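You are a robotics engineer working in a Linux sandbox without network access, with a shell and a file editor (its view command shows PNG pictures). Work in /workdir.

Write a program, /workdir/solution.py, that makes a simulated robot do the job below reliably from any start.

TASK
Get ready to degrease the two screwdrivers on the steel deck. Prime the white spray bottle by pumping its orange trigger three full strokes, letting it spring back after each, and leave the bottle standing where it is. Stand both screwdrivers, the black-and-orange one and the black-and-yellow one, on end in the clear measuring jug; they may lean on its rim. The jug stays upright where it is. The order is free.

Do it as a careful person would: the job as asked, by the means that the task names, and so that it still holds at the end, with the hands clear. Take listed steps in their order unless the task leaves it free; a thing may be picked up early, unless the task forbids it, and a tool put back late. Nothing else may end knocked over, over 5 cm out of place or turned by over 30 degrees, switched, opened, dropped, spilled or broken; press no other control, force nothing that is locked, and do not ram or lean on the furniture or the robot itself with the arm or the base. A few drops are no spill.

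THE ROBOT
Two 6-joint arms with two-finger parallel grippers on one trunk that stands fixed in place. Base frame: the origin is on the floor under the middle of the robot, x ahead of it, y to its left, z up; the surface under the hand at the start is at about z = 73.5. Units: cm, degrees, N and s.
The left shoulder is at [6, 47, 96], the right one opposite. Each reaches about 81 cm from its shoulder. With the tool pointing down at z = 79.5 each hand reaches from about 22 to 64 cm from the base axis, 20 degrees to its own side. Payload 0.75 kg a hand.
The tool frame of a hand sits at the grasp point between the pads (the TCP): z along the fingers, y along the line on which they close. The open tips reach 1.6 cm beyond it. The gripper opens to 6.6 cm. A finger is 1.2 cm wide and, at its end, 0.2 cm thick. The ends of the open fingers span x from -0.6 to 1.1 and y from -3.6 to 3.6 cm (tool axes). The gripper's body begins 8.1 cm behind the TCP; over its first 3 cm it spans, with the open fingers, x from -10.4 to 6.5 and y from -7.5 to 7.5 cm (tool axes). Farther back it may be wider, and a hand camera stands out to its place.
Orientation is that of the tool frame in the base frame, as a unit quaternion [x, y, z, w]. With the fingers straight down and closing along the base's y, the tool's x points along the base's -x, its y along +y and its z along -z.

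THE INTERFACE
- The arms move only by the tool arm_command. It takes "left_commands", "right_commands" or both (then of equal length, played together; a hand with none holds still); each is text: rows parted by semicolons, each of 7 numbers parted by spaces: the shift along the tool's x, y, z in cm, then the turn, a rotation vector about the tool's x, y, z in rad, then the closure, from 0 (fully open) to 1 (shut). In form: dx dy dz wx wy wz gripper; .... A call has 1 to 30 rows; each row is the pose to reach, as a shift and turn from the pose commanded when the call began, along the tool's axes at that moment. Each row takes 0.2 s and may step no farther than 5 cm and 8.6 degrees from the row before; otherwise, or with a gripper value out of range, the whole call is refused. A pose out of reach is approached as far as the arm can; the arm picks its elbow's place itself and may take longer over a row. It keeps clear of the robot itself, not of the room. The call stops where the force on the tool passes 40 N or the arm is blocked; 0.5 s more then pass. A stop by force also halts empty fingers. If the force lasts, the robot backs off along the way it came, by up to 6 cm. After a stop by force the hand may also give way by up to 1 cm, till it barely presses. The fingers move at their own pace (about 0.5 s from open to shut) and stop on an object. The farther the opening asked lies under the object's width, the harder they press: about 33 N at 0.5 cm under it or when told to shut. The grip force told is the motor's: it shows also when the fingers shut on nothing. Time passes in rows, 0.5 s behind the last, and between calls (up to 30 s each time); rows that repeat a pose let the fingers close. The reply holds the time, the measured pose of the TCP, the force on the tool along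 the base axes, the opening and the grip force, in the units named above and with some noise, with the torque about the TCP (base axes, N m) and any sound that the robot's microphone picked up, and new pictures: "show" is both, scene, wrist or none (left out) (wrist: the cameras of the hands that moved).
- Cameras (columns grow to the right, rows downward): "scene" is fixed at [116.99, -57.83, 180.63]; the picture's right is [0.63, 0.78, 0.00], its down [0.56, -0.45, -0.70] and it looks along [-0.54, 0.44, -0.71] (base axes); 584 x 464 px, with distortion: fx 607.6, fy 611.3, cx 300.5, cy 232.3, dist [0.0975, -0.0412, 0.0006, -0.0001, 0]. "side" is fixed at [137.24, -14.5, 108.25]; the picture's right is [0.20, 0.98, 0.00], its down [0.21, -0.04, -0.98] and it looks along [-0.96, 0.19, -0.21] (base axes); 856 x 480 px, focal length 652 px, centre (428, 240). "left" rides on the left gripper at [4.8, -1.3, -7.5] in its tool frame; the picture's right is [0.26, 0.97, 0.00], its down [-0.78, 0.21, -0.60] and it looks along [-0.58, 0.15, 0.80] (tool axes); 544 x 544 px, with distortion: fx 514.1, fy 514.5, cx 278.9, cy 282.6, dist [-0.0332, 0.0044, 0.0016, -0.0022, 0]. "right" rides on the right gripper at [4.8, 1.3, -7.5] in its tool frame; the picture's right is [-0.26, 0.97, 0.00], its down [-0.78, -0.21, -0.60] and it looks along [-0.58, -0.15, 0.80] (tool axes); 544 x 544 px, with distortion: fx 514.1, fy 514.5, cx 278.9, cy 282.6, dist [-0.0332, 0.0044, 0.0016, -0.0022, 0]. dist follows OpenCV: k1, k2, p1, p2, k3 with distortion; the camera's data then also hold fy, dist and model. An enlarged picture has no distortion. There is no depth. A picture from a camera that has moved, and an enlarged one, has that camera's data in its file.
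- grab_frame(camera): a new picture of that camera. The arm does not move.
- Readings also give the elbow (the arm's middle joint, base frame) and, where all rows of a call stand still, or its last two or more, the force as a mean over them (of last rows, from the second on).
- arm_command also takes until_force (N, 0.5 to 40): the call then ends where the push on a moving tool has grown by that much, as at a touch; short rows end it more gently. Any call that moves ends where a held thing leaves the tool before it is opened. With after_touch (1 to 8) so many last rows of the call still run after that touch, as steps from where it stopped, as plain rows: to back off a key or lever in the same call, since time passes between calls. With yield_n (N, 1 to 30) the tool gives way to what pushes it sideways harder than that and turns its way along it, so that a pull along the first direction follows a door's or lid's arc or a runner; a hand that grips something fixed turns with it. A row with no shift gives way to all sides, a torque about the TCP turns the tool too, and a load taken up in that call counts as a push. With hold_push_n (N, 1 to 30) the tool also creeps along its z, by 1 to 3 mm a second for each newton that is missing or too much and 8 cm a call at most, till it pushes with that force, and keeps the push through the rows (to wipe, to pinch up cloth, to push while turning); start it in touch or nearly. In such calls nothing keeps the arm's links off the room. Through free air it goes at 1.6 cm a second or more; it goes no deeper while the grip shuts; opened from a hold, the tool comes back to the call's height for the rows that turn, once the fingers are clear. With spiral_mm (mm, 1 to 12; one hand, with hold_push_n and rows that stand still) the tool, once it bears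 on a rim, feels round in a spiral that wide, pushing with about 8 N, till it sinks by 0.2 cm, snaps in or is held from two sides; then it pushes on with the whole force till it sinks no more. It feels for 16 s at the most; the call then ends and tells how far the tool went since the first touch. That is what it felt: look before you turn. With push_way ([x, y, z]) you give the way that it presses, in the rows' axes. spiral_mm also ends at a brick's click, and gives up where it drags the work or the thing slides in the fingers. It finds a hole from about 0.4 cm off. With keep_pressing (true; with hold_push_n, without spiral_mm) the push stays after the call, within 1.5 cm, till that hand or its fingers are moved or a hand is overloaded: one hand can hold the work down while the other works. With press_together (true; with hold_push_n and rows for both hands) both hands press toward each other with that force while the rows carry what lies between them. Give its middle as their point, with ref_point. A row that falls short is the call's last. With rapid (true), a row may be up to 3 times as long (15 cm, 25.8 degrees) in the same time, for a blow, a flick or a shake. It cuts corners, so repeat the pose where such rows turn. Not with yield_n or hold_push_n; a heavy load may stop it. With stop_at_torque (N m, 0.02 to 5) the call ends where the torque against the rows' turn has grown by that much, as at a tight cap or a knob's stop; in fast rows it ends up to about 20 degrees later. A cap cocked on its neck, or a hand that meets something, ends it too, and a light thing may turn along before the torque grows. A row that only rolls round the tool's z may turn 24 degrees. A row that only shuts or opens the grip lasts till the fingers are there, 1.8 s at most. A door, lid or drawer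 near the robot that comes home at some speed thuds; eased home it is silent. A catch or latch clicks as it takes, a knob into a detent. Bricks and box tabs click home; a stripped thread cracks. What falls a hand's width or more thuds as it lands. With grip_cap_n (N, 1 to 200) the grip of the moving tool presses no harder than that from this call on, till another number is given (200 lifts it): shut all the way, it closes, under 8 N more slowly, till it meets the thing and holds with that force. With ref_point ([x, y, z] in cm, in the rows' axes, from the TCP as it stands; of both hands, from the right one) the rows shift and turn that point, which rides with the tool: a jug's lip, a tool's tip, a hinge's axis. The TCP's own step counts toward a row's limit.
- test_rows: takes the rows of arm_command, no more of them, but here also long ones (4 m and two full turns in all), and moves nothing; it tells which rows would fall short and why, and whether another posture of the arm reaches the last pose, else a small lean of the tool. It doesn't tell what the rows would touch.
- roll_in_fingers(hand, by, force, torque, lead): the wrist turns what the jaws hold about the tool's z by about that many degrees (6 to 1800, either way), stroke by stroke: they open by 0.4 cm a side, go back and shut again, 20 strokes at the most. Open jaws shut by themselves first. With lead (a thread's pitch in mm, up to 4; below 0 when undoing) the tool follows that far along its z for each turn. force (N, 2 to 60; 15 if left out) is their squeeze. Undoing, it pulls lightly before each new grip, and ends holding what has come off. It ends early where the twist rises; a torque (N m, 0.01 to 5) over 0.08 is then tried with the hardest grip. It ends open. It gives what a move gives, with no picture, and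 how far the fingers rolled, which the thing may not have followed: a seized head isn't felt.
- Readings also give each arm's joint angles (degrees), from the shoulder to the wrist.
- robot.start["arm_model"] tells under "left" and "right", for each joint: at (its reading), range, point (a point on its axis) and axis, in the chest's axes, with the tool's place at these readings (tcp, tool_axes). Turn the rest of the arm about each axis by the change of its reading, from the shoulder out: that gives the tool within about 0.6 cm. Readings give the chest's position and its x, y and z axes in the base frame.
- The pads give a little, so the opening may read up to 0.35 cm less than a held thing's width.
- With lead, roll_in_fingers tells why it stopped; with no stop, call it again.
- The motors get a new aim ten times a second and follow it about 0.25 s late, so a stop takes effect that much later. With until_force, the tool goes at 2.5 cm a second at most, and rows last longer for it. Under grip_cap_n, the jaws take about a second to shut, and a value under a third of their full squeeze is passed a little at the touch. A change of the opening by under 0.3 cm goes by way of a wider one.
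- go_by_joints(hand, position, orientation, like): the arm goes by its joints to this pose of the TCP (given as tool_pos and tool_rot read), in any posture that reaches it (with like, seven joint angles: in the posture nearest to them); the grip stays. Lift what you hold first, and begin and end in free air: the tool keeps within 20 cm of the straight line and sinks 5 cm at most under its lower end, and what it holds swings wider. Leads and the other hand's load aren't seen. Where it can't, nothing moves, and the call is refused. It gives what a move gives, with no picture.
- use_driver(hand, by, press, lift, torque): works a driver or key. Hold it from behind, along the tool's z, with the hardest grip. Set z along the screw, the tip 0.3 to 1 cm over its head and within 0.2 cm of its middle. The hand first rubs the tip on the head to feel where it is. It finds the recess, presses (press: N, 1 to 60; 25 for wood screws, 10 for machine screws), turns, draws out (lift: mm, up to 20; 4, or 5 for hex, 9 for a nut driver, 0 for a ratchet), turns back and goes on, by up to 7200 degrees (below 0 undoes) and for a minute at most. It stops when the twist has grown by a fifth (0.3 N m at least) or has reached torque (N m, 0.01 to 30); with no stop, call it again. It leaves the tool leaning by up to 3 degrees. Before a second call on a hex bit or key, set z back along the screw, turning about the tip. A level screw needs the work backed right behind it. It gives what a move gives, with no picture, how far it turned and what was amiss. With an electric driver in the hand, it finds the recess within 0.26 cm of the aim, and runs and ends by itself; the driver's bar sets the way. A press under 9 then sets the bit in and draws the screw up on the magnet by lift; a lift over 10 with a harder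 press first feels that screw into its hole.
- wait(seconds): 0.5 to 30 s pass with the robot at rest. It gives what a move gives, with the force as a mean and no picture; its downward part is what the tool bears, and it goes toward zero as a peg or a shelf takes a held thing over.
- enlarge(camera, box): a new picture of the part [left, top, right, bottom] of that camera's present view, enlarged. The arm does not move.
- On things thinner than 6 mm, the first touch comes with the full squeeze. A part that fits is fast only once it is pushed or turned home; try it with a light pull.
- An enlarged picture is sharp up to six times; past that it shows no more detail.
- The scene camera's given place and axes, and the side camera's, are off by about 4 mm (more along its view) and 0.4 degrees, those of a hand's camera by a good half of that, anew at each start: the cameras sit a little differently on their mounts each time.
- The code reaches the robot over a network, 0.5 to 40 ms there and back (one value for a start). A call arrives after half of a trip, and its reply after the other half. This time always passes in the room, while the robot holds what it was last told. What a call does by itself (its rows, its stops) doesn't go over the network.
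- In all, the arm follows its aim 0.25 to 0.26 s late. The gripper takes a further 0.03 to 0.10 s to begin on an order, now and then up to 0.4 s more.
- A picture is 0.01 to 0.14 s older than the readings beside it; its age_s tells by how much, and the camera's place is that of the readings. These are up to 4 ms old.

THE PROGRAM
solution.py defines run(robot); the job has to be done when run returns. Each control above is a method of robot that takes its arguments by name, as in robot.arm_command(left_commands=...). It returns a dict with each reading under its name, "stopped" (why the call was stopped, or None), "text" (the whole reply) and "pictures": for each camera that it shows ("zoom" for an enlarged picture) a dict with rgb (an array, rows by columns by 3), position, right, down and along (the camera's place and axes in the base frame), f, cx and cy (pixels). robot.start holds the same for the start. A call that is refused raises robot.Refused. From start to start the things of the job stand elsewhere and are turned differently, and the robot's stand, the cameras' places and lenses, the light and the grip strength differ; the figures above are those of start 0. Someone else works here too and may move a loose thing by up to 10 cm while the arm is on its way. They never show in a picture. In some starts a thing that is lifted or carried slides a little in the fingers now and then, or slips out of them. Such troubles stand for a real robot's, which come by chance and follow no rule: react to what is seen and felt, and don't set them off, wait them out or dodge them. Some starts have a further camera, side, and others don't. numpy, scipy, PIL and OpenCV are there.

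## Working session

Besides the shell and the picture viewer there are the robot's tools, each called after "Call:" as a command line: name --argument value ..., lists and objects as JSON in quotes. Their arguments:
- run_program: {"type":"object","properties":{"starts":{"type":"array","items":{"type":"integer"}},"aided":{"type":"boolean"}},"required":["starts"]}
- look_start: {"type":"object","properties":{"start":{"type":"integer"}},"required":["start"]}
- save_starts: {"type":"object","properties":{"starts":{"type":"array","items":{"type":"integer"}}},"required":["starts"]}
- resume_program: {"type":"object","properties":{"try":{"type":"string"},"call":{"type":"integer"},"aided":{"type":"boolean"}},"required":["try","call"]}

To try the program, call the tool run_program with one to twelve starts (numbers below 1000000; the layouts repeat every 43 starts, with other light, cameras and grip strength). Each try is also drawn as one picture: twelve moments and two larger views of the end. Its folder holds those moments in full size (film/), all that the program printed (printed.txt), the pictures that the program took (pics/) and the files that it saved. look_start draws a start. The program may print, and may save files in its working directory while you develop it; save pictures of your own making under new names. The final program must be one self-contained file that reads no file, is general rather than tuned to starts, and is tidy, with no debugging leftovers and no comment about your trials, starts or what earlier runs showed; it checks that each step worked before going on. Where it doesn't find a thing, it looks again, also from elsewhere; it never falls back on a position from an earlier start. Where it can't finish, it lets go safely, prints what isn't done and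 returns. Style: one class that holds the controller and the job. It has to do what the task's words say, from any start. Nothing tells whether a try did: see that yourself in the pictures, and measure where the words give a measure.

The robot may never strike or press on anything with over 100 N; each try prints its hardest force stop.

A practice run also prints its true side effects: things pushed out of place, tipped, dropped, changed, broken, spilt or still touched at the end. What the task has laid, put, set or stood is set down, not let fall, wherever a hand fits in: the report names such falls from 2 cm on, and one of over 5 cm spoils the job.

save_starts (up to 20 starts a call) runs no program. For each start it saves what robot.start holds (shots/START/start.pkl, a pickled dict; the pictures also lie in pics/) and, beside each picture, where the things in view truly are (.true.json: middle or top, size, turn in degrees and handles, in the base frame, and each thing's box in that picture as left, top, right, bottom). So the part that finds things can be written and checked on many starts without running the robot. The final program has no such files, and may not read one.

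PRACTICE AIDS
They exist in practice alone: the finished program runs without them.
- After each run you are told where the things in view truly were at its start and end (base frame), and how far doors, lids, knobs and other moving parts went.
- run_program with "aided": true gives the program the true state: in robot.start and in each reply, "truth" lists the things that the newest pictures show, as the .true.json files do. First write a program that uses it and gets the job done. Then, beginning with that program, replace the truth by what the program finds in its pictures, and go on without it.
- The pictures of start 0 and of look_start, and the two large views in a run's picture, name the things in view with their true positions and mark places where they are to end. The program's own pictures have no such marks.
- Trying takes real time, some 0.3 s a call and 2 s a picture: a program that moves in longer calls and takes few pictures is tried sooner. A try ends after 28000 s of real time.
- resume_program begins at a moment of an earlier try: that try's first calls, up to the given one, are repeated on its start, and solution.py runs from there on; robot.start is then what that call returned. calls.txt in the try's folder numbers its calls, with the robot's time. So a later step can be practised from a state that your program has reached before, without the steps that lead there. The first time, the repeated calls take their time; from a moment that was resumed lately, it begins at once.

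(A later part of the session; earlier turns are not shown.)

```bash
cd /workdir && ls -la . src dev runs && cat src/a_head.py src/b_shapes.py
```

```text
.:
total 44
drwxr-xr-x  9 agent agent 4096 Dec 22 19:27 .
drwxr-xr-x 22 root  root  4096 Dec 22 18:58 ..
drwxr-xr-x  2 agent agent 4096 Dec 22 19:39 dev
drwxr-xr-x  2 agent agent 4096 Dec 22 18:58 pics
drwxr-xr-x  5 agent agent 4096 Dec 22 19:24 runs
drwxr-xr-x 34 agent agent 4096 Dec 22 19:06 shots
-rw-r--r--  1 agent agent 5262 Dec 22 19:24 solution.py
drwxr-xr-x  2 agent agent 4096 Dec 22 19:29 src
drwxr-xr-x  3 agent agent 4096 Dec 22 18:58 start0
drwxr-xr-x  2 agent agent 4096 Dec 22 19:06 v

dev:
total 48
drwxr-xr-x 2 agent agent 4096 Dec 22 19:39 .
drwxr-xr-x 9 agent agent 4096 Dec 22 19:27 ..
-rw-r--r-- 1 agent agent 2555 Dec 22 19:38 bundle.py
-rw-r--r-- 1 agent agent 1368 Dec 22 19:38 fit_finger.py
-rw-r--r-- 1 agent agent 3789 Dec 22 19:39 fit_models.py
-rw-r--r-- 1 agent agent 1247 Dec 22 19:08 rect.py
-rw-r--r-- 1 agent agent  832 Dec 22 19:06 sheet.py
-rw-r--r-- 1 agent agent  757 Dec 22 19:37 show_find.py
-rw-r--r-- 1 agent agent 1142 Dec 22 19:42 t_find.py
-rw-r--r-- 1 agent agent  968 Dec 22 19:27 vis0.py
-rw-r--r-- 1 agent agent 1355 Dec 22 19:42 vis1.py
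-rw-r--r-- 1 agent agent 3798 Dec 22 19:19 xbase.py

runs:
total 20
drwxr-xr-x 5 agent agent 4096 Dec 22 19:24 .
drwxr-xr-x 9 agent agent 4096 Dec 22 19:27 ..
drwxr-xr-x 4 agent agent 4096 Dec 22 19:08 003_start12
drwxr-xr-x 4 agent agent 4096 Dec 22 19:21 004_start12
drwxr-xr-x 4 agent agent 4096 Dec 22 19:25 005_start12

src:
total 36
drwxr-xr-x 2 agent agent  4096 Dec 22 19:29 .
drwxr-xr-x 9 agent agent  4096 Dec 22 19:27 ..
-rw-r--r-- 1 agent agent  2250 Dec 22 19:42 a_head.py
-rw-r--r-- 1 agent agent  5652 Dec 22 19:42 b_shapes.py
-rw-r--r-- 1 agent agent 16277 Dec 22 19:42 c_vision.py
"""Prime the spray bottle and stand both screwdrivers in the measuring jug.

Lengths are in cm and angles in radians. A pose is a 4 x 4 matrix in the base frame.
"""
import itertools

import cv2
import numpy as np
from scipy.ndimage import map_coordinates
from scipy.spatial import ConvexHull, cKDTree
from scipy.spatial.transform import Rotation

DECK = 73.5
X, Y, Z = np.eye(3)
rad = np.radians


# ---------------------------------------------------------------- poses

def pose(position=(0, 0, 0), turn=(0, 0, 0)):
    """A pose from a position and a rotation vector."""
    result = np.eye(4)
    result[:3, :3] = cv2.Rodrigues(np.asarray(turn, float))[0]
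    result[:3, 3] = position
    return result


def turned(axis, angles):
    """Turns about an axis, one pose for each angle."""
    angles = np.asarray(angles, float)
    result = np.tile(np.eye(4), angles.shape + (1, 1))
    result[..., :3, :3] = Rotation.from_rotvec(np.outer(angles, axis)).as_matrix().reshape(angles.shape + (3, 3))
    return result


def shifted(frame, shift):
    """The pose moved along the base axes."""
    result = frame.copy()
    result[..., :3, 3] += shift
    return result


def place(frame, points):
    """Points given in a pose's own axes, in the base frame. With many poses, one set for each."""
    origin = frame[:3, 3] if frame.ndim == 2 else frame[..., None, :3, 3]
    return np.asarray(points, float) @ np.swapaxes(frame[..., :3, :3], -1, -2) + origin


def inverse(frame):
    result = np.eye(4)
    result[:3, :3] = frame[:3, :3].T
    result[:3, 3] = -frame[:3, :3].T @ frame[:3, 3]
    return result


def turn_of(frame):
    return Rotation.from_matrix(frame[:3, :3]).as_rotvec()


def between(first, second, shares):
    """Poses on the straight way from one pose to another."""
    step = inverse(first) @ second
    return np.array([first @ pose(share * step[:3, 3], share * turn_of(step)) for share in shares])


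def heading(vector):
    return np.arctan2(vector[1], vector[0])


def wrap(angle):
    return (angle + np.pi) % (2 * np.pi) - np.pi


def gap(first, second):
    """The distance and the angle between two poses."""
    step = inverse(first) @ second
    return np.linalg.norm(step[:3, 3]), np.linalg.norm(turn_of(step))


# ---------------------------------------------------------------- shapes
# A shape is a list of convex parts, each a colour and its corner points. A colour of None only hides.

def lathe(profile, along=Z, squash=1.0, sides=32):
    """Rings of (station, radius) about an axis."""
    angle = np.arange(sides) * 2 * np.pi / sides
    ring = np.outer(np.cos(angle), np.roll(along, 1)) + squash * np.outer(np.sin(angle), np.roll(along, 2))
    return np.vstack([station * along + radius * ring for station, radius in profile])


def slab(outline, half):
    """An outline in x and z, drawn out to both sides in y."""
    return np.array([(x, y, z) for x, z in outline for y in (-half, half)], float)


def driver_shape(colour, reach):
    """The origin is the middle of the handle and x points to the tip, which lies at reach."""
    return [(colour, lathe([(-4.6, 0.55), (-4.3, 1.22), (-3.8, 1.57), (-2.95, 1.64)], X, 0.96)),
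            ('dark', lathe([(-2.95, 1.64), (-1.5, 1.68), (0.4, 1.62), (1.9, 1.52), (3.4, 1.23)], X, 0.96)),
            (colour, lathe([(3.4, 1.23), (4.9, 1.29), (5.4, 1.25), (5.8, 0.75)], X, 0.96)),
            ('steel', lathe([(5.8, 0.29), (reach - 1.6, 0.29)], X, sides=12)),
            ('dark', lathe([(reach - 1.6, 0.29), (reach - 0.4, 0.29), (reach, 0.1)], X, sides=12))]


def bottle_shape(pull=0.0):
    """The origin is the middle of the foot and x points from the nozzle to the back of the head."""
    swing = pose((-3.2, 0, 24.8), -pull * Y) @ pose((3.2, 0, -24.8))
    return [('label', lathe([(0, 5.1), (0.8, 5.5), (9.7, 5.5)], squash=0.53)),
            ('white', np.vstack([lathe([(9.7, 5.5), (11.5, 5.2)], squash=0.53), lathe([(18.2, 1.45)])])),
            ('white', lathe([(18.2, 1.4), (21.0, 1.35)])),
            ('orange', lathe([(21.0, 1.63), (22.8, 1.63)])),
            ('orange', lathe([(22.8, 1.08), (23.8, 1.08)])),
            ('orange', place(swing, slab([(-4.67, 22.27), (-4.0, 22.27), (-3.9, 20.27), (-4.37, 20.27)], 0.63))),
            ('orange', place(swing, slab([(-4.67, 22.27), (-4.0, 22.27), (-3.2, 24.5), (-4.02, 24.7)], 0.63))),
            ('orange', slab([(-5.75, 25.3), (-4.5, 25.3), (-4.5, 26.8), (-5.75, 26.8)], 0.73)),
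            ('white', slab([(-4.4, 24.9), (-1.1, 24.0), (1.7, 23.9), (3.5, 25.0), (3.1, 26.2), (2.3, 26.9),
                            (-4.2, 27.0)], 1.2)),
            ('white', slab([(1.7, 23.9), (3.3, 22.7), (3.9, 23.5), (3.5, 25.0)], 1.2))]


def finger_shape(opening):
    """The fingers in the tool frame: their tapered ends, then their roots."""
    tip = [(x, y, 1.59) for x in (0.83, -0.16) for y in (0, 0.15)]
    middle = [(x, y, -2.64) for x in (1.63, -1.64) for y in (0.39, 2.16)]
    root = [(x, y, z) for x in (2.7, -2.7) for y in (0.55, 2.7) for z in (-4.8, -6.0)]
    return [(colour, (np.array(points) + opening / 2 * Y) * (1, side, 1))
            for colour, points in (('dark', tip + middle), (None, middle + root)) for side in (1, -1)]


REACH = {'orange screwdriver': 15.8, 'yellow screwdriver': 16.8}
DRIVERS = tuple(REACH)
JUG_HEIGHT, JUG_RIM, JUG_FOOT, JUG_FLOOR = 14.5, 5.95, 4.8, 0.4
JUG_YAWS = rad(np.arange(0, 360, 5))
STROKE = rad(20)
SHAPES = {
    'bottle': bottle_shape(),
    # The origin is the middle of the foot and x points to the handle.
    'jug': [('pale blue', lathe([(0, JUG_FOOT), (JUG_HEIGHT, JUG_RIM)], sides=48)),
            ('pale blue', slab([(-7.2, 14.5), (-5.0, 14.5), (-5.0, 11.0)], 0.5)),
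            ('pale blue', slab([(5.8, 13.6), (9.0, 13.6), (9.9, 12.6), (5.8, 12.6)], 0.95)),
            ('pale blue', slab([(9.0, 12.6), (10.0, 12.6), (10.0, 3.4), (9.0, 3.4)], 0.95))],
    'orange screwdriver': driver_shape('orange', REACH['orange screwdriver']),
    'yellow screwdriver': driver_shape('yellow', REACH['yellow screwdriver']),
    'tape measure': [('dark', slab([(-3.5, 0), (3.5, 0), (3.5, 3.4), (2.4, 5.8), (0, 6.7), (-2.4, 5.8),
                                    (-3.5, 3.4)], 1.6))]}


def resting(name, x, y, yaw):
    """The pose of a thing that rests on the deck. A screwdriver lies with its tip a little down."""
    frame = pose((x, y, DECK), (0, 0, yaw))
    return frame @ pose((0, 0, 1.52), (0, rad(2.5), 0)) if name in DRIVERS else frame


def standing(name, jug, tip, side, short=0.0):
    """The pose of a screwdriver with its tip at an offset from the jug's middle, leaning toward the rim at the
    heading side, short of it by so much. It is the upright pose turned the shortest way."""
    top = (JUG_RIM - 1.85 - short) * np.array([np.cos(side), np.sin(side), 0]) + JUG_HEIGHT * Z
    foot = np.append(tip, JUG_FLOOR)
    swing = np.cross(Z, (top - foot) / np.linalg.norm(top - foot))
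    swing *= np.arcsin(np.linalg.norm(swing)) / max(np.linalg.norm(swing), 1e-9)
    return pose(jug[:3, 3] + foot, swing) @ pose(REACH[name] * Z, np.pi / 2 * Y)


def skin(shape):
    """Points about a centimetre apart all over a shape."""
    cloud = []
    for _, points in shape:
        for corners in points[ConvexHull(points).simplices]:
            count = int(np.linalg.norm(corners - np.roll(corners, 1, 0), axis=1).max() / 0.7) + 1
            cloud.append(np.array([(i, j, count - i - j) for i in range(count + 1)
                                   for j in range(count + 1 - i)]) @ corners / count)
    cloud = np.vstack(cloud)
    return cloud[np.unique(np.rint(cloud / 0.7), axis=0, return_index=True)[1]]


SKINS = {name: skin(shape) for name, shape in SHAPES.items() if name != 'jug'}
SKINS['jug'] = lathe([(z, np.interp(z, (0, JUG_HEIGHT), (JUG_FOOT, JUG_RIM)))
                      for z in np.linspace(0, JUG_HEIGHT, 16)], sides=40)
JUG_TRIM = skin(SHAPES['jug'][1:])
```

```bash
cd /workdir && cat src/c_vision.py
```

```text
# ---------------------------------------------------------------- pictures

KEY = {'orange screwdriver': 'orange', 'yellow screwdriver': 'yellow', 'jug': 'pale blue', 'bottle': 'orange',
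       'tape measure': 'dark'}
ANCHOR = {'orange screwdriver': 4.5 * X, 'yellow screwdriver': 4.5 * X, 'jug': 7 * Z, 'bottle': 21.9 * Z,
          'tape measure': 3.3 * Z}
WARM = ('orange', 'yellow')


def ramp(value, zero, one):
    return np.clip((value - zero) / (one - zero), 0, 1)


def camera_of(picture):
    """A pinhole view: the camera's pose, its lens and the picture without distortion."""
    frame = pose(picture['position'])
    frame[:3, :3] = Rotation.from_matrix(np.array([picture[k] for k in ('right', 'down', 'along')]).T).as_matrix()
    lens = np.array([[picture['f'], 0, picture['cx']], [0, picture.get('fy', picture['f']), picture['cy']], Z])
    rgb = np.ascontiguousarray(picture['rgb'], np.float32)
    seen = np.ones(rgb.shape[:2], np.float32)
    if picture.get('dist') is not None:
        rgb, seen = (cv2.undistort(image, lens, np.asarray(picture['dist'], float)) for image in (rgb, seen))
    return {'pose': frame, 'lens': lens, 'rgb': rgb, 'seen': seen > 0.99}


def project(view, points):
    """Pixels and depths of points."""
    local = (np.asarray(points, float) - view['pose'][:3, 3]) @ view['pose'][:3, :3]
    return (local @ view['lens'].T)[..., :2] / np.maximum(local[..., 2:], 0.2), local[..., 2]


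def pick(image, pixels, outside=0):
    """The image's values at the nearest pixels."""
    column, row = np.moveaxis(np.rint(np.clip(pixels, -1, 1e5)).astype(np.int32), -1, 0)
    height, width = image.shape[:2]
    inside = (column >= 0) & (column < width) & (row >= 0) & (row < height)
    return np.where(inside, image[row.clip(0, height - 1), column.clip(0, width - 1)], outside)


def deck_colour(view):
    """The colour in which this camera shows the bare deck."""
    pixels, depth = project(view, np.stack(np.broadcast_arrays(*np.ogrid[30:66, -55:75], DECK), -1).reshape(-1, 3))
    pixels = pixels[(depth > 5) & (pick(view['seen'], pixels) > 0)]
    colours = np.stack([pick(view['rgb'][..., k], pixels) for k in range(3)], -1)
    if len(colours) < 50:
        colours = view['rgb'].reshape(-1, 3)
    light = colours.mean(1)
    bright = light > 0.6 * np.percentile(light, 75)
    return np.median(colours[bright] / light[bright, None], 0) * np.median(light[bright])


def classify(view, grey):
    """Adds a map for each colour to the view, and the smooth images in which edges are sought."""
    red, green, blue = np.moveaxis(cv2.GaussianBlur(view['rgb'], (0, 0), 0.8) / grey.astype(np.float32), -1, 0)
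    light = (red + green + blue) / 3
    warmth = (red - blue) / (red + blue + 0.1)
    hue = (red - green) / np.maximum(red - blue, 1e-3)
    vivid = ramp(warmth, 0.18, 0.3) * ramp(light, 0.08, 0.16)
    deep_blue = ramp(warmth, -0.22, -0.3) * ramp(light, 0.1, 0.2)
    view['maps'] = {
        'orange': vivid * ramp(hue, 0.38, 0.48) * ramp(hue, 0.95, 0.85),
        'yellow': vivid * ramp(hue, 0.44, 0.34),
        'pale blue': ramp(warmth, -0.05, -0.1) * ramp(warmth, -0.3, -0.24) * ramp(light, 0.3, 0.5),
        'deep blue': deep_blue,
        'dark': np.maximum(ramp(light, 0.7, 0.5) * (1 - vivid), deep_blue),
        'white': ramp(light, 1.1, 1.4) * ramp(np.abs(warmth), 0.2, 0.1)}
    view['edges'] = {'warm': red - blue, 'light': 0.5 * np.log(light + 0.15)}
    return view


def draw(view, shape, frame):
    """Which part shows at each pixel (-1 for none), and each part's outline as indices of its points."""
    parts = np.full(view['seen'].shape, -1, np.int16)
    placed = [place(frame, points) for _, points in shape]
    outlines = {}
    for k in np.argsort([-np.linalg.norm(points.mean(0) - view['pose'][:3, 3]) for points in placed]):
        pixels, depth = project(view, placed[k])
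        front = np.flatnonzero(depth > 0.5)
        if len(front) >= 3:
            hull = front[cv2.convexHull(pixels[front].astype(np.float32), returnPoints=False).ravel()]
            cv2.fillConvexPoly(parts, np.rint(pixels[hull] * 8).astype(np.int32), int(k), shift=3)
            if len(front) == len(depth):
                outlines[k] = hull
    return parts, outlines


def contour(view, shape, frame, colours, count=260):
    """Points on the visible borders of these colours: (point, outward normal, inner colour, outer colour)."""
    parts, outlines = draw(view, shape, frame)
    names = np.array([str(colour) for colour, _ in shape] + ['ground'])
    found = [np.zeros((0, 3))], [np.zeros((0, 2))], [names[:0]], [names[:0]]
    for k, hull in outlines.items():
        if names[k] not in colours:
            continue
        corners = shape[k][1][np.append(hull, hull[0])]
        pixels = project(view, place(frame, corners))[0]
        sides = np.diff(pixels, axis=0)
        run = np.append(0, np.cumsum(np.linalg.norm(sides, axis=1)))
        at = np.arange(0.7, run[-1], max(2.0, run[-1] / 600))
        side = np.searchsorted(run, at) - 1
        share = ((at - run[side]) / (run[side + 1] - run[side]))[:, None]
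        points = corners[side] * (1 - share) + corners[side + 1] * share
        spots = project(view, place(frame, points))[0]
        normals = sides[side] @ [[0, -1], [1, 0]] / (run[side + 1] - run[side])[:, None]
        outer = names[pick(parts, spots + 2.5 * normals, -1)]
        keep = (pick(parts, spots - 1.2 * normals, -1) == k) & (outer != names[k]) & (outer != 'None')
        for reach in (-4, 0, 4):
            keep &= pick(view['seen'], spots + reach * normals) > 0
        for store, values in zip(found, (points, normals, np.full(len(at), names[k]), outer)):
            store.append(values[keep])
    found = [np.concatenate(store) for store in found]
    return [values[::max(1, len(values) // count)] for values in found]


def edge_offsets(view, spots, normals, inner, outer, reach, by_region):
    """How far along each normal the picture's edge lies, and whether there is one."""
    steps = np.arange(-reach, reach + 1)
    lines = spots[:, None] + steps[:, None] * normals[:, None]
    offsets, sure = np.zeros(len(spots)), np.zeros(len(spots), bool)
    for inside, outside in set(zip(inner, outer)):
        chosen = (inner == inside) & (outer == outside)
        if by_region:
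            if inside not in view['maps']:
                continue
            profile = (pick(view['maps'][inside], lines[chosen]) - 0.5) * pick(view['seen'], lines[chosen])
            total = np.cumsum(profile, 1)
            best = total.argmax(1)
            offsets[chosen] = steps[best] + 0.5
            sure[chosen] = (total.max(1) > 0.5) & (total.max(1) - total[:, -1] > 0.5)
            continue
        if inside in WARM or outside in WARM or inside == 'pale blue':
            image, sign = view['edges']['warm'], 1 if inside in WARM else -1
        else:
            image, sign = view['edges']['light'], 1 if inside == 'white' else -1
        profile = sign * map_coordinates(image, lines[chosen][..., ::-1].transpose(2, 0, 1), order=1, mode='nearest')
        fall = profile[:, :-2] - profile[:, 2:]
        best = (fall * np.exp(-0.5 * (steps[1:-1] / reach) ** 2))[:, 1:-1].argmax(1) + 1
        before, peak, after = (fall[np.arange(len(best)), best + k] for k in (-1, 0, 1))
        offsets[chosen] = steps[best + 1] + np.clip((after - before) / (2 * (2 * peak - before - after) + 1e-9), -1, 1)
        sure[chosen] = (peak > 0.035) & (peak >= np.maximum(before, after))
    return offsets, sure


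def fit(view, shape, build, spread, colours, first):
    """Fits the pose build(numbers) to the picture's edges. The numbers are expected within spread of zero.

    Edges are first sought up to so many pixels away. Gives the numbers and the share of the outline on an edge.
    """
    spread = np.asarray(spread, float)
    numbers, share = np.zeros(len(spread)), 0.0
    for reach in [int(np.clip(k * first, 7, 45)) for k in (1, 0.7, 0.45, 0.25)] + [6, 5, 4, 4]:
        points, normals, inner, outer = contour(view, shape, build(numbers), colours)
        if len(points) < 10:
            return numbers, 0.0
        spots = project(view, place(build(numbers), points))[0]
        offsets, sure = edge_offsets(view, spots, normals, inner, outer, reach, reach > 6)
        slopes = np.stack([((project(view, place(build(numbers + 1e-3 * nudge), points))[0] - spots) * normals).sum(1)
                           for nudge in np.diag(spread)], 1) * 1e3
        step, noise = np.zeros(len(spread)), max(1.2, reach / 4)
        for _ in range(5):
            weights = sure / (1 + ((offsets - slopes @ step) / noise) ** 2) / (2.5 * noise) ** 2
            step = np.linalg.solve(slopes.T @ (weights[:, None] * slopes) + np.eye(len(spread)),
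                                   slopes.T @ (weights * offsets) - numbers / spread)
        numbers = numbers + step * spread
        share = float(np.mean(sure & (np.abs(offsets - slopes @ step) < 3)))
    return numbers, share


def agreement(view, shape, frame, key):
    """How well the picture shows the shape's key colour at this pose (1 at best), and the share of it in view."""
    parts = draw(view, shape, frame)[0]
    keyed, dark, label = (np.isin(parts, [k for k, (colour, _) in enumerate(shape) if colour == wanted])
                          for wanted in (key, 'dark', 'label'))
    own = keyed & view['seen']
    if own.sum() < 12:
        return 0.0, 0.0
    width = 2 * max(2, int(0.12 * np.sqrt(own.sum()))) + 1
    around = (cv2.dilate(own.astype(np.uint8), np.ones((width, width))) > 0) & ~keyed & ~label & view['seen']
    score = view['maps'][key][own].mean() - 0.7 * view['maps'][key][around].sum() / max(around.sum(), 1)
    if (dark & view['seen']).any():
        score = min(score, view['maps']['dark'][dark & view['seen']].mean() + 0.2)
    if key == 'dark':
        score *= ramp(view['maps']['deep blue'][own].mean(), 0.005, 0.03)
    points = np.vstack([(corners + corners.mean(0)) / 2 for colour, corners in shape if colour == key])
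    pixels, depth = project(view, place(frame, points))
    return float(score), float(np.mean((depth > 1) & (pick(view['seen'], pixels) > 0)))


def match(view, name, build, spread, search, shape=None):
    """Fits a thing within search (cm) of build(0). A sighting holds its pose, the numbers, a score and the share
    of it that is in view."""
    shape, key = shape or SHAPES[name], KEY[name]
    depth = project(view, place(build(np.zeros(len(spread))), ANCHOR[name]))[1]
    colours = (key, 'dark', 'steel') if name in DRIVERS else (key,)
    numbers, share = fit(view, shape, build, spread, colours, search * view['lens'][0, 0] / max(depth, 1))
    fill, shown = agreement(view, shape, build(numbers), key)
    return {'pose': build(numbers), 'numbers': numbers, 'score': min((fill + share) / 2, fill + 0.15), 'shown': shown}


def track(view, name, frame, shift, turn, shape=None):
    """Fits a thing that lies within about shift and turn of a pose."""
    anchor = place(frame, ANCHOR[name])
    return match(view, name, lambda numbers: pose(anchor + numbers[:3], numbers[3:]) @ pose(-anchor) @ frame,
                 [shift] * 3 + [turn] * 3, 1.5 * shift, shape)


def probes(name):
    """Points of a thing with the colour that they show from any side, and a weight."""
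    key = KEY[name]
    if name in DRIVERS:
        return ([((x, 0, 0), key, 1.0) for x in (-4.0, 3.9, 5.0)] + [((x, 0, 0), 'dark', 0.4) for x in (-2, 0, 2)]
                + [((x, 0, 0), key, -0.5) for x in (-6.5, -1.5, 1.5, 7.5)]
                + [((x, 0, 0), 'dark', 0.1) for x in (8, 10, 12, 14)]
                + [((x, y, 0), key, -0.2) for x in (-4, 4.5) for y in (-3, 3)])
    if name == 'jug':
        return [(point, key, 1.0) for point in lathe([(0.6, 4.2), (7, 4.8), (13.9, 5.4)], sides=12)]
    if name == 'bottle':
        return ([((x, 0, z), key, 1.0) for x, z in ((-5.2, 26), (-4.1, 20.8), (-4.2, 22.2), (-1, 21.9), (1, 21.9))]
                + [((x, 0, z), key, -0.7) for x, z in ((-1.5, 26), (2.5, 25.5), (0, 18), (0, 15), (-6.5, 21), (4, 20))]
                + [((x, 0, z), 'white', 0.2) for x, z in ((-2, 26.5), (1.5, 26.5), (0, 15), (-2, 12.5), (2, 12.5))])
    return ([((x, y, z), key, 1.0) for x, z in ((-3, 0.6), (3, 0.6), (0, 6), (-2.5, 4.5), (2.5, 4.5)) for y in (-1, 1)]
            + [((x, y, z), key, -0.3) for x, y, z in lathe([(0, 6.5), (7.5, 5)], sides=6)])


def probe_scores(view, probe_list, frames):
    """For each pose, how well the probes match."""
    points, colours, weights = zip(*probe_list)
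    pixels, depth = project(view, place(frames, points))
    known = (depth > 1) * pick(view['seen'], pixels)
    return sum(weight * known[:, k] * pick(view['maps'][colour], pixels[:, k])
               for k, (colour, weight) in enumerate(zip(colours, weights))) / sum(w for w in weights if w > 0)


def candidates(view, name, centre, reach, count=3):
    """The best distinct resting states (x, y, yaw) within reach (in x and y) of centre."""
    step = 0.7 if name == 'tape measure' else 0.5
    grid = np.stack(np.meshgrid(*(np.arange(c - r, c + r + step, step) for c, r in zip(centre, reach))), -1)
    grid = grid.reshape(-1, 2)
    height = place(resting(name, 0, 0, 0), ANCHOR[name])[2]
    pixels, depth = project(view, np.column_stack([grid, np.full(len(grid), height)]))
    seeds = view['maps'][KEY[name]] * view['seen']
    if name == 'tape measure':
        width = int(7 * view['lens'][0, 0] / max(np.median(depth), 25)) + 1
        seeds = seeds * cv2.dilate(view['maps']['deep blue'], np.ones((width, width)))
    grid = grid[(depth > 1) & (pick(seeds, pixels) > 0.4)]
    if not len(grid):
        return []
    grid = grid[::1 + len(grid) // 3000]
    yaws = rad({'jug': [0], 'tape measure': range(0, 180, 15), 'bottle': range(0, 360, 10)}.get(name, range(0, 360, 6)))
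    frames = np.repeat([resting(name, 0, 0, yaw) for yaw in yaws], len(grid), 0)
    frames[:, :2, 3] = np.tile(grid, (len(yaws), 1)) - (frames[:, :3, :3] @ ANCHOR[name])[:, :2]
    scores = probe_scores(view, probes(name), frames)
    states = np.column_stack([frames[:, :2, 3], np.repeat(yaws, len(grid))])
    found = []
    while len(found) < count and scores.max() > 0.3:
        best = states[scores.argmax()]
        alike = (np.linalg.norm(states[:, :2] - best[:2], axis=1) < 3) & (np.abs(wrap(states[:, 2] - best[2])) < 0.8)
        top = states[alike & (scores > scores.max() - 0.02)]
        found.append(np.append(top[:, :2].mean(0), best[2] + wrap(top[:, 2] - best[2]).mean()))
        scores[alike] = 0
    return found


def handle_evidence(view, frame):
    """For each of JUG_YAWS, how much of the jug's handle shows there (or is missing) beside its body."""
    body = cv2.dilate((draw(view, SHAPES['jug'][:1], frame)[0] >= 0).astype(np.uint8), np.ones((3, 3))) > 0
    points = [(7, 0, 13.1), (8.3, 0, 13.1)] + [(9.5, 0, z) for z in np.arange(4.0, 13)]
    pixels, depth = project(view, place(frame @ turned(Z, JUG_YAWS - heading(frame[:3, 0])), points))
    evidence = (view['maps']['pale blue'] - 0.25 * (1 - view['maps']['dark'])) * (view['seen'] & ~body)
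    return (pick(evidence, pixels) * (depth > 1)).sum(1)


def sight(view, name, centre=(49, -8), reach=(25, 62)):
    """The best sighting of a resting thing in one view, or None. It also holds the state (x, y, yaw).

    A hand's camera may be higher or lower and tilted about the tool; the sighting's pose takes that in.
    """
    best, pivot = None, view.get('pivot')
    for state in candidates(view, name, centre, reach, 1 if name == 'jug' else 3):
        def build(numbers, state=state):
            frame = resting(name, *(state + numbers[:3]))
            if pivot is None:
                return frame
            return pose(pivot + numbers[3] * Z, np.append(numbers[4:], 0)) @ pose(-pivot) @ frame

        spread = [2, 2, 1e-6 if name == 'jug' else 0.2] + ([] if pivot is None else [1.0, rad(3), rad(3)])
        found = match(view, name, build, spread, 1.2, SHAPES['jug'][:1] if name == 'jug' else None)
        if best is None or found['score'] > best['score']:
            best = dict(found, state=state + found['numbers'][:3])
    if best and name == 'jug':
        best['handle'] = handle_evidence(view, best['pose'])
    return best
```

```bash
cd /workdir && cat dev/xbase.py dev/vis0.py dev/vis1.py dev/t_find.py dev/sheet.py
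```

```text
import numpy as np, pickle, cv2
from scipy.spatial.transform import Rotation as Rot
np.set_printoptions(precision=2,suppress=True,linewidth=200)
SIGN={'left':np.array([-1,1,1,-1,1,-1.]),'right':np.ones(6)}
SH={'left':np.array([6,47,96.]),'right':np.array([6,-47,96.])}
def Rz(a): c,s=np.cos(a),np.sin(a); return np.array([[c,-s,0],[s,c,0],[0,0,1]])
def Ry(a): c,s=np.cos(a),np.sin(a); return np.array([[c,0,s],[0,1,0],[-s,0,c]])
def Rx(a): c,s=np.cos(a),np.sin(a); return np.array([[1,0,0],[0,c,-s],[0,s,c]])
def fk(h,q):
    A=Rz(q[0])@Ry(q[1]); e=SH[h]+A@[5.955,0,30]; B=A@Ry(q[2]); w=e+B@[0,0,30]
    R=B@Rz(q[3])@Ry(q[4])@Rz(q[5]); return w+R[:,2]*19.98,R
def ik(h,p,R):
    w=p-R[:,2]*19.98-SH[h]; a1=np.arctan2(w[1],w[0]); r=np.hypot(w[0],w[1]); d=np.linalg.norm(w)
    L1=np.hypot(5.955,30); o=np.arctan2(5.955,30); c=(d*d-L1*L1-900)/(60*L1)
    if abs(c)>1: return None
    b=np.arccos(c); a2=np.arctan2(r,w[2])-np.arctan2(30*np.sin(b),L1+30*c)-o; a3=b+o
    M=(Rz(a1)@Ry(a2+a3)).T@R
    return np.array([a1,a2,a3,np.arctan2(M[1,2],M[0,2]),np.arccos(M[2,2]),np.arctan2(M[2,1],-M[2,0])])
class X:
    def __init__(s,robot):
        s.r=robot; s.last=robot.start; s.log=[]; s.g={'left':0.,'right':0.}
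        s.cmd={h:s.pose(h) for h in SH}; s.T={t['name']:t for t in robot.start.get('truth',[])}
    def pose(s,h): return np.array(s.last[h+'_tool_pos']),Rot.from_quat(s.last[h+'_tool_rot']).as_matrix()
    def q(s,h): return np.radians(np.delete(s.last[h+'_joint angles'],2))*SIGN[h]
    def rec(s,tag,r):
        s.log.append((tag,r,dict(s.cmd)))
        for t in r.get('truth',[]): s.T[t['name']]=t
    def play(s,h,poses,show='none',tag='',grips=None,**kw):
        for i in range(0,len(poses),30):
            p0,R0=s.cmd[h]; rows=[]
            for j,(p,R) in enumerate(poses[i:i+30]):
                g=s.g[h] if grips is None else grips[i+j]
                rows.append(' '.join('%.4f'%v for v in [*(R0.T@(p-p0)),*Rot.from_matrix(R0.T@R).as_rotvec(),g]))
            s.g[h]=g
            r=s.r.arm_command(**{h+'_commands':';'.join(rows)},show=show if i+30>=len(poses) else 'none',**kw)
            s.last={**s.last,**r}; s.cmd[h]=poses[i:i+30][-1]
            if r['stopped']: print('STOP',r['stopped']); s.cmd[h]=s.pose(h); break
        p,R=s.pose(h); pc,Rc=s.cmd[h]
        print(tag,'t',r['time_s'],'pos',p,'lag',p-pc,np.degrees(Rot.from_matrix(R@Rc.T).as_rotvec()),'q',np.degrees(s.q(h)).round(0),'open',r[h+'_opening'],r[h+'_gripper_force'],'F',r[h+'_wrist_force'])
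        s.rec(tag,r); return r
    def line(s,h,p,R=None,step=2.5,hold=1,**kw):
        p0,R0=s.cmd[h]; R=R0 if R is None else R; p=np.array(p,float); w=Rot.from_matrix(R0.T@R).as_rotvec()
        n=max(1,int(np.ceil(max(np.linalg.norm(p-p0)/step,np.linalg.norm(w)/0.1))))
        return s.play(h,[(p0+(p-p0)*t,R0@Rot.from_rotvec(w*t).as_matrix()) for t in list(np.arange(1,n+1)/n)+[1]*hold],**kw)
    def joint(s,h,p,R,**kw):
        q0=ik(h,*s.cmd[h]); q1=ik(h,np.array(p,float),R); print('  to q',np.degrees(q1))
        n=2
        while True:
            P=[fk(h,q0+(q1-q0)*t) for t in np.arange(n+1)/n]
            if all(np.linalg.norm(a[0]-b[0])<4 and Rot.from_matrix(a[1].T@b[1]).magnitude()<0.13 for a,b in zip(P,P[1:])): break
            n+=1
        return s.play(h,P[1:]+P[-1:],**kw)
    def grip(s,h,g,n=5,**kw): return s.play(h,[s.cmd[h]]*n,grips=[g]*n,**kw)
    def zoom(s,cam,X,r,tag=''):
        p=s.r.start['pictures'][cam]; d=np.array(X)-p['position']; z=d@p['along']; k=p['f']/z
        u,v=p['cx']+k*(d@p['right']),p['cy']+k*(d@p['down'])
        H,W=p['rgb'].shape[:2]
        z=s.r.enlarge(camera=cam,box=[max(0,int(u-r*k)),max(0,int(v-r*k)),min(W,int(u+r*k)),min(H,int(v+r*k))]); s.rec(tag+cam,z); return z['pictures']['zoom']
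    def save(s): pickle.dump(s.log,open('log.pkl','wb'))
import sys,pickle,glob,json,os
exec(open('/workdir/src/a_head.py').read()); exec(open('/workdir/src/b_shapes.py').read())
np.set_printoptions(precision=2,suppress=True,linewidth=200)
sys.path.insert(0,'/workdir/dev')
from sheet import sheet
def truth_poses(things):
    out={}
    for t in things:
        n=t['name']
        if n.endswith('screwdriver'):
            nm={'cross':DRIVERS[0],'flat':DRIVERS[1]}[n.split()[0]]; y=rad(t['yaw']); off=(REACH[nm]-4.6)/2
            out[nm]=resting(nm,t['centre'][0]-off*np.cos(y),t['centre'][1]-off*np.sin(y),y)
        if n=='measuring jug':
            y=rad(t['yaw']); out['jug']=resting('jug',t['centre'][0]-1.45*np.cos(y),t['centre'][1]-1.45*np.sin(y),y)
        if n=='spray bottle trigger':
            y=heading(t['axis'])+np.pi/2; out['bottle']=resting('bottle',t['pivot'][0]+3.2*np.cos(y),t['pivot'][1]+3.2*np.sin(y),y)
        if n=='tape measure': out[n]=resting(n,*t['centre'][:2],rad(t['yaw']))
    return out
exec(open('/workdir/dev/vis0.py').read()); exec(open('/workdir/src/c_vision.py').read())
def overlay(view,items,gain=1.0):
    im=np.clip(255*(view['rgb'][...,::-1]/255)**0.7*gain,0,255).astype(np.uint8).copy()
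    im[~view['seen']]=im[~view['seen']]//2+np.array([40,0,40],np.uint8)
    for shape,F in items:
        if isinstance(shape,str): shape=SHAPES[shape]
        pts=contour(view,shape,F,[str(c) for c,_ in shape],count=2000)[0]
        for u in project(view,place(F,pts))[0]: cv2.circle(im,tuple(np.rint(u*16).astype(int)),8,(0,255,0),-1,cv2.LINE_AA,4)
    return im
def load_start(s):
    d=pickle.load(open(f'/workdir/shots/{s}/start.pkl','rb'))
    return d,truth_poses(sum([json.load(open(f))['things'] for f in glob.glob(f'/workdir/shots/{s}/pics/*.true.json')],[]))
def tool_of(r,h): return pose(r[h+'_tool_pos'],Rotation.from_quat(r[h+'_tool_rot']).as_rotvec())
def hand_view(r,h,grey,mount=None):
    v=classify(camera_of(r['pictures'][h]),grey); tool=tool_of(r,h); sh=finger_shape(r[h+'_opening'])
    if mount is None:
        x,share=fit(v,sh,lambda n:tool@pose(n),[.25]*3,('dark',),30); v['mount']=x; v['mshare']=share
    else: x=mount
    v['pose']=shifted(v['pose'],-tool[:3,:3]@x); v['pivot']=tool[:3,3]; v['tool']=tool
    v['seen']=v['seen']&(cv2.dilate((draw(v,sh,tool)[0]>=0).astype(np.uint8),np.ones((7,7)))==0)
    return v
exec(open('/workdir/dev/vis1.py').read())
import time
from collections import defaultdict
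Er=defaultdict(list); t0=time.time()
for s in range(33):
    if s==6: continue
    d,T=load_start(s)
    for cam in sys.argv[1:]:
        v=camera_of(d['pictures'][cam]); classify(v,deck_colour(v))
        for n in SHAPES:
            g=sight(v,n)
            if g is None: print(s,cam,n,'none'); continue
            e=g['state'][:2]-T[n][:2,3]; a=np.degrees(wrap(g['state'][2]-heading(T[n][:3,0])))
            if n=='tape measure': a=(a+90)%180-90
            if n=='jug':
                ok=JUG_YAWS[g['handle']>g['handle'].max()-1.0]; a=np.degrees(np.abs(wrap(ok-heading(T[n][:3,0]))).min())
                if len(ok)>5: print(s,'handle options',len(ok))
            bad=np.linalg.norm(e)>(2.5 if cam=='scene' else 6) or abs(a)>20
            if bad or g['score']<0.6: print(s,cam,n,'BAD' if bad else 'ok',e,round(a),'s %.2f v %.2f'%(g['score'],g['shown']))
            if not bad: Er[cam,n].append([np.linalg.norm(e),abs(a),g['score']])
for k,e in Er.items(): print(k,len(e),np.median(e,0),np.max(e,0)[:2],np.min(e,0)[2:])
print(time.time()-t0)
import sys,cv2,numpy as np,glob,os
def sheet(files,out,cols=4,w=480,labels=None):
    ims=[]
    for i,f in enumerate(files):
        im=cv2.imread(f) if isinstance(f,str) else f
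        if im is None: im=np.zeros((100,100,3),np.uint8)
        im=cv2.resize(im,(w,int(im.shape[0]*w/im.shape[1])),interpolation=cv2.INTER_AREA)
        lab=labels[i] if labels else (f[-36:] if isinstance(f,str) else str(i))
        cv2.putText(im,str(lab),(3,14),0,0.45,(0,255,0),1)
        ims.append(im)
    h=max(i.shape[0] for i in ims)
    ims=[np.pad(i,((0,h-i.shape[0]),(0,0),(0,0))) for i in ims]
    while len(ims)%cols: ims.append(np.zeros_like(ims[0]))
    cv2.imwrite(out,np.vstack([np.hstack(ims[i:i+cols]) for i in range(0,len(ims),cols)]))
if __name__=='__main__':
    sheet(sys.argv[4:],sys.argv[1],int(sys.argv[2]),int(sys.argv[3]))
```

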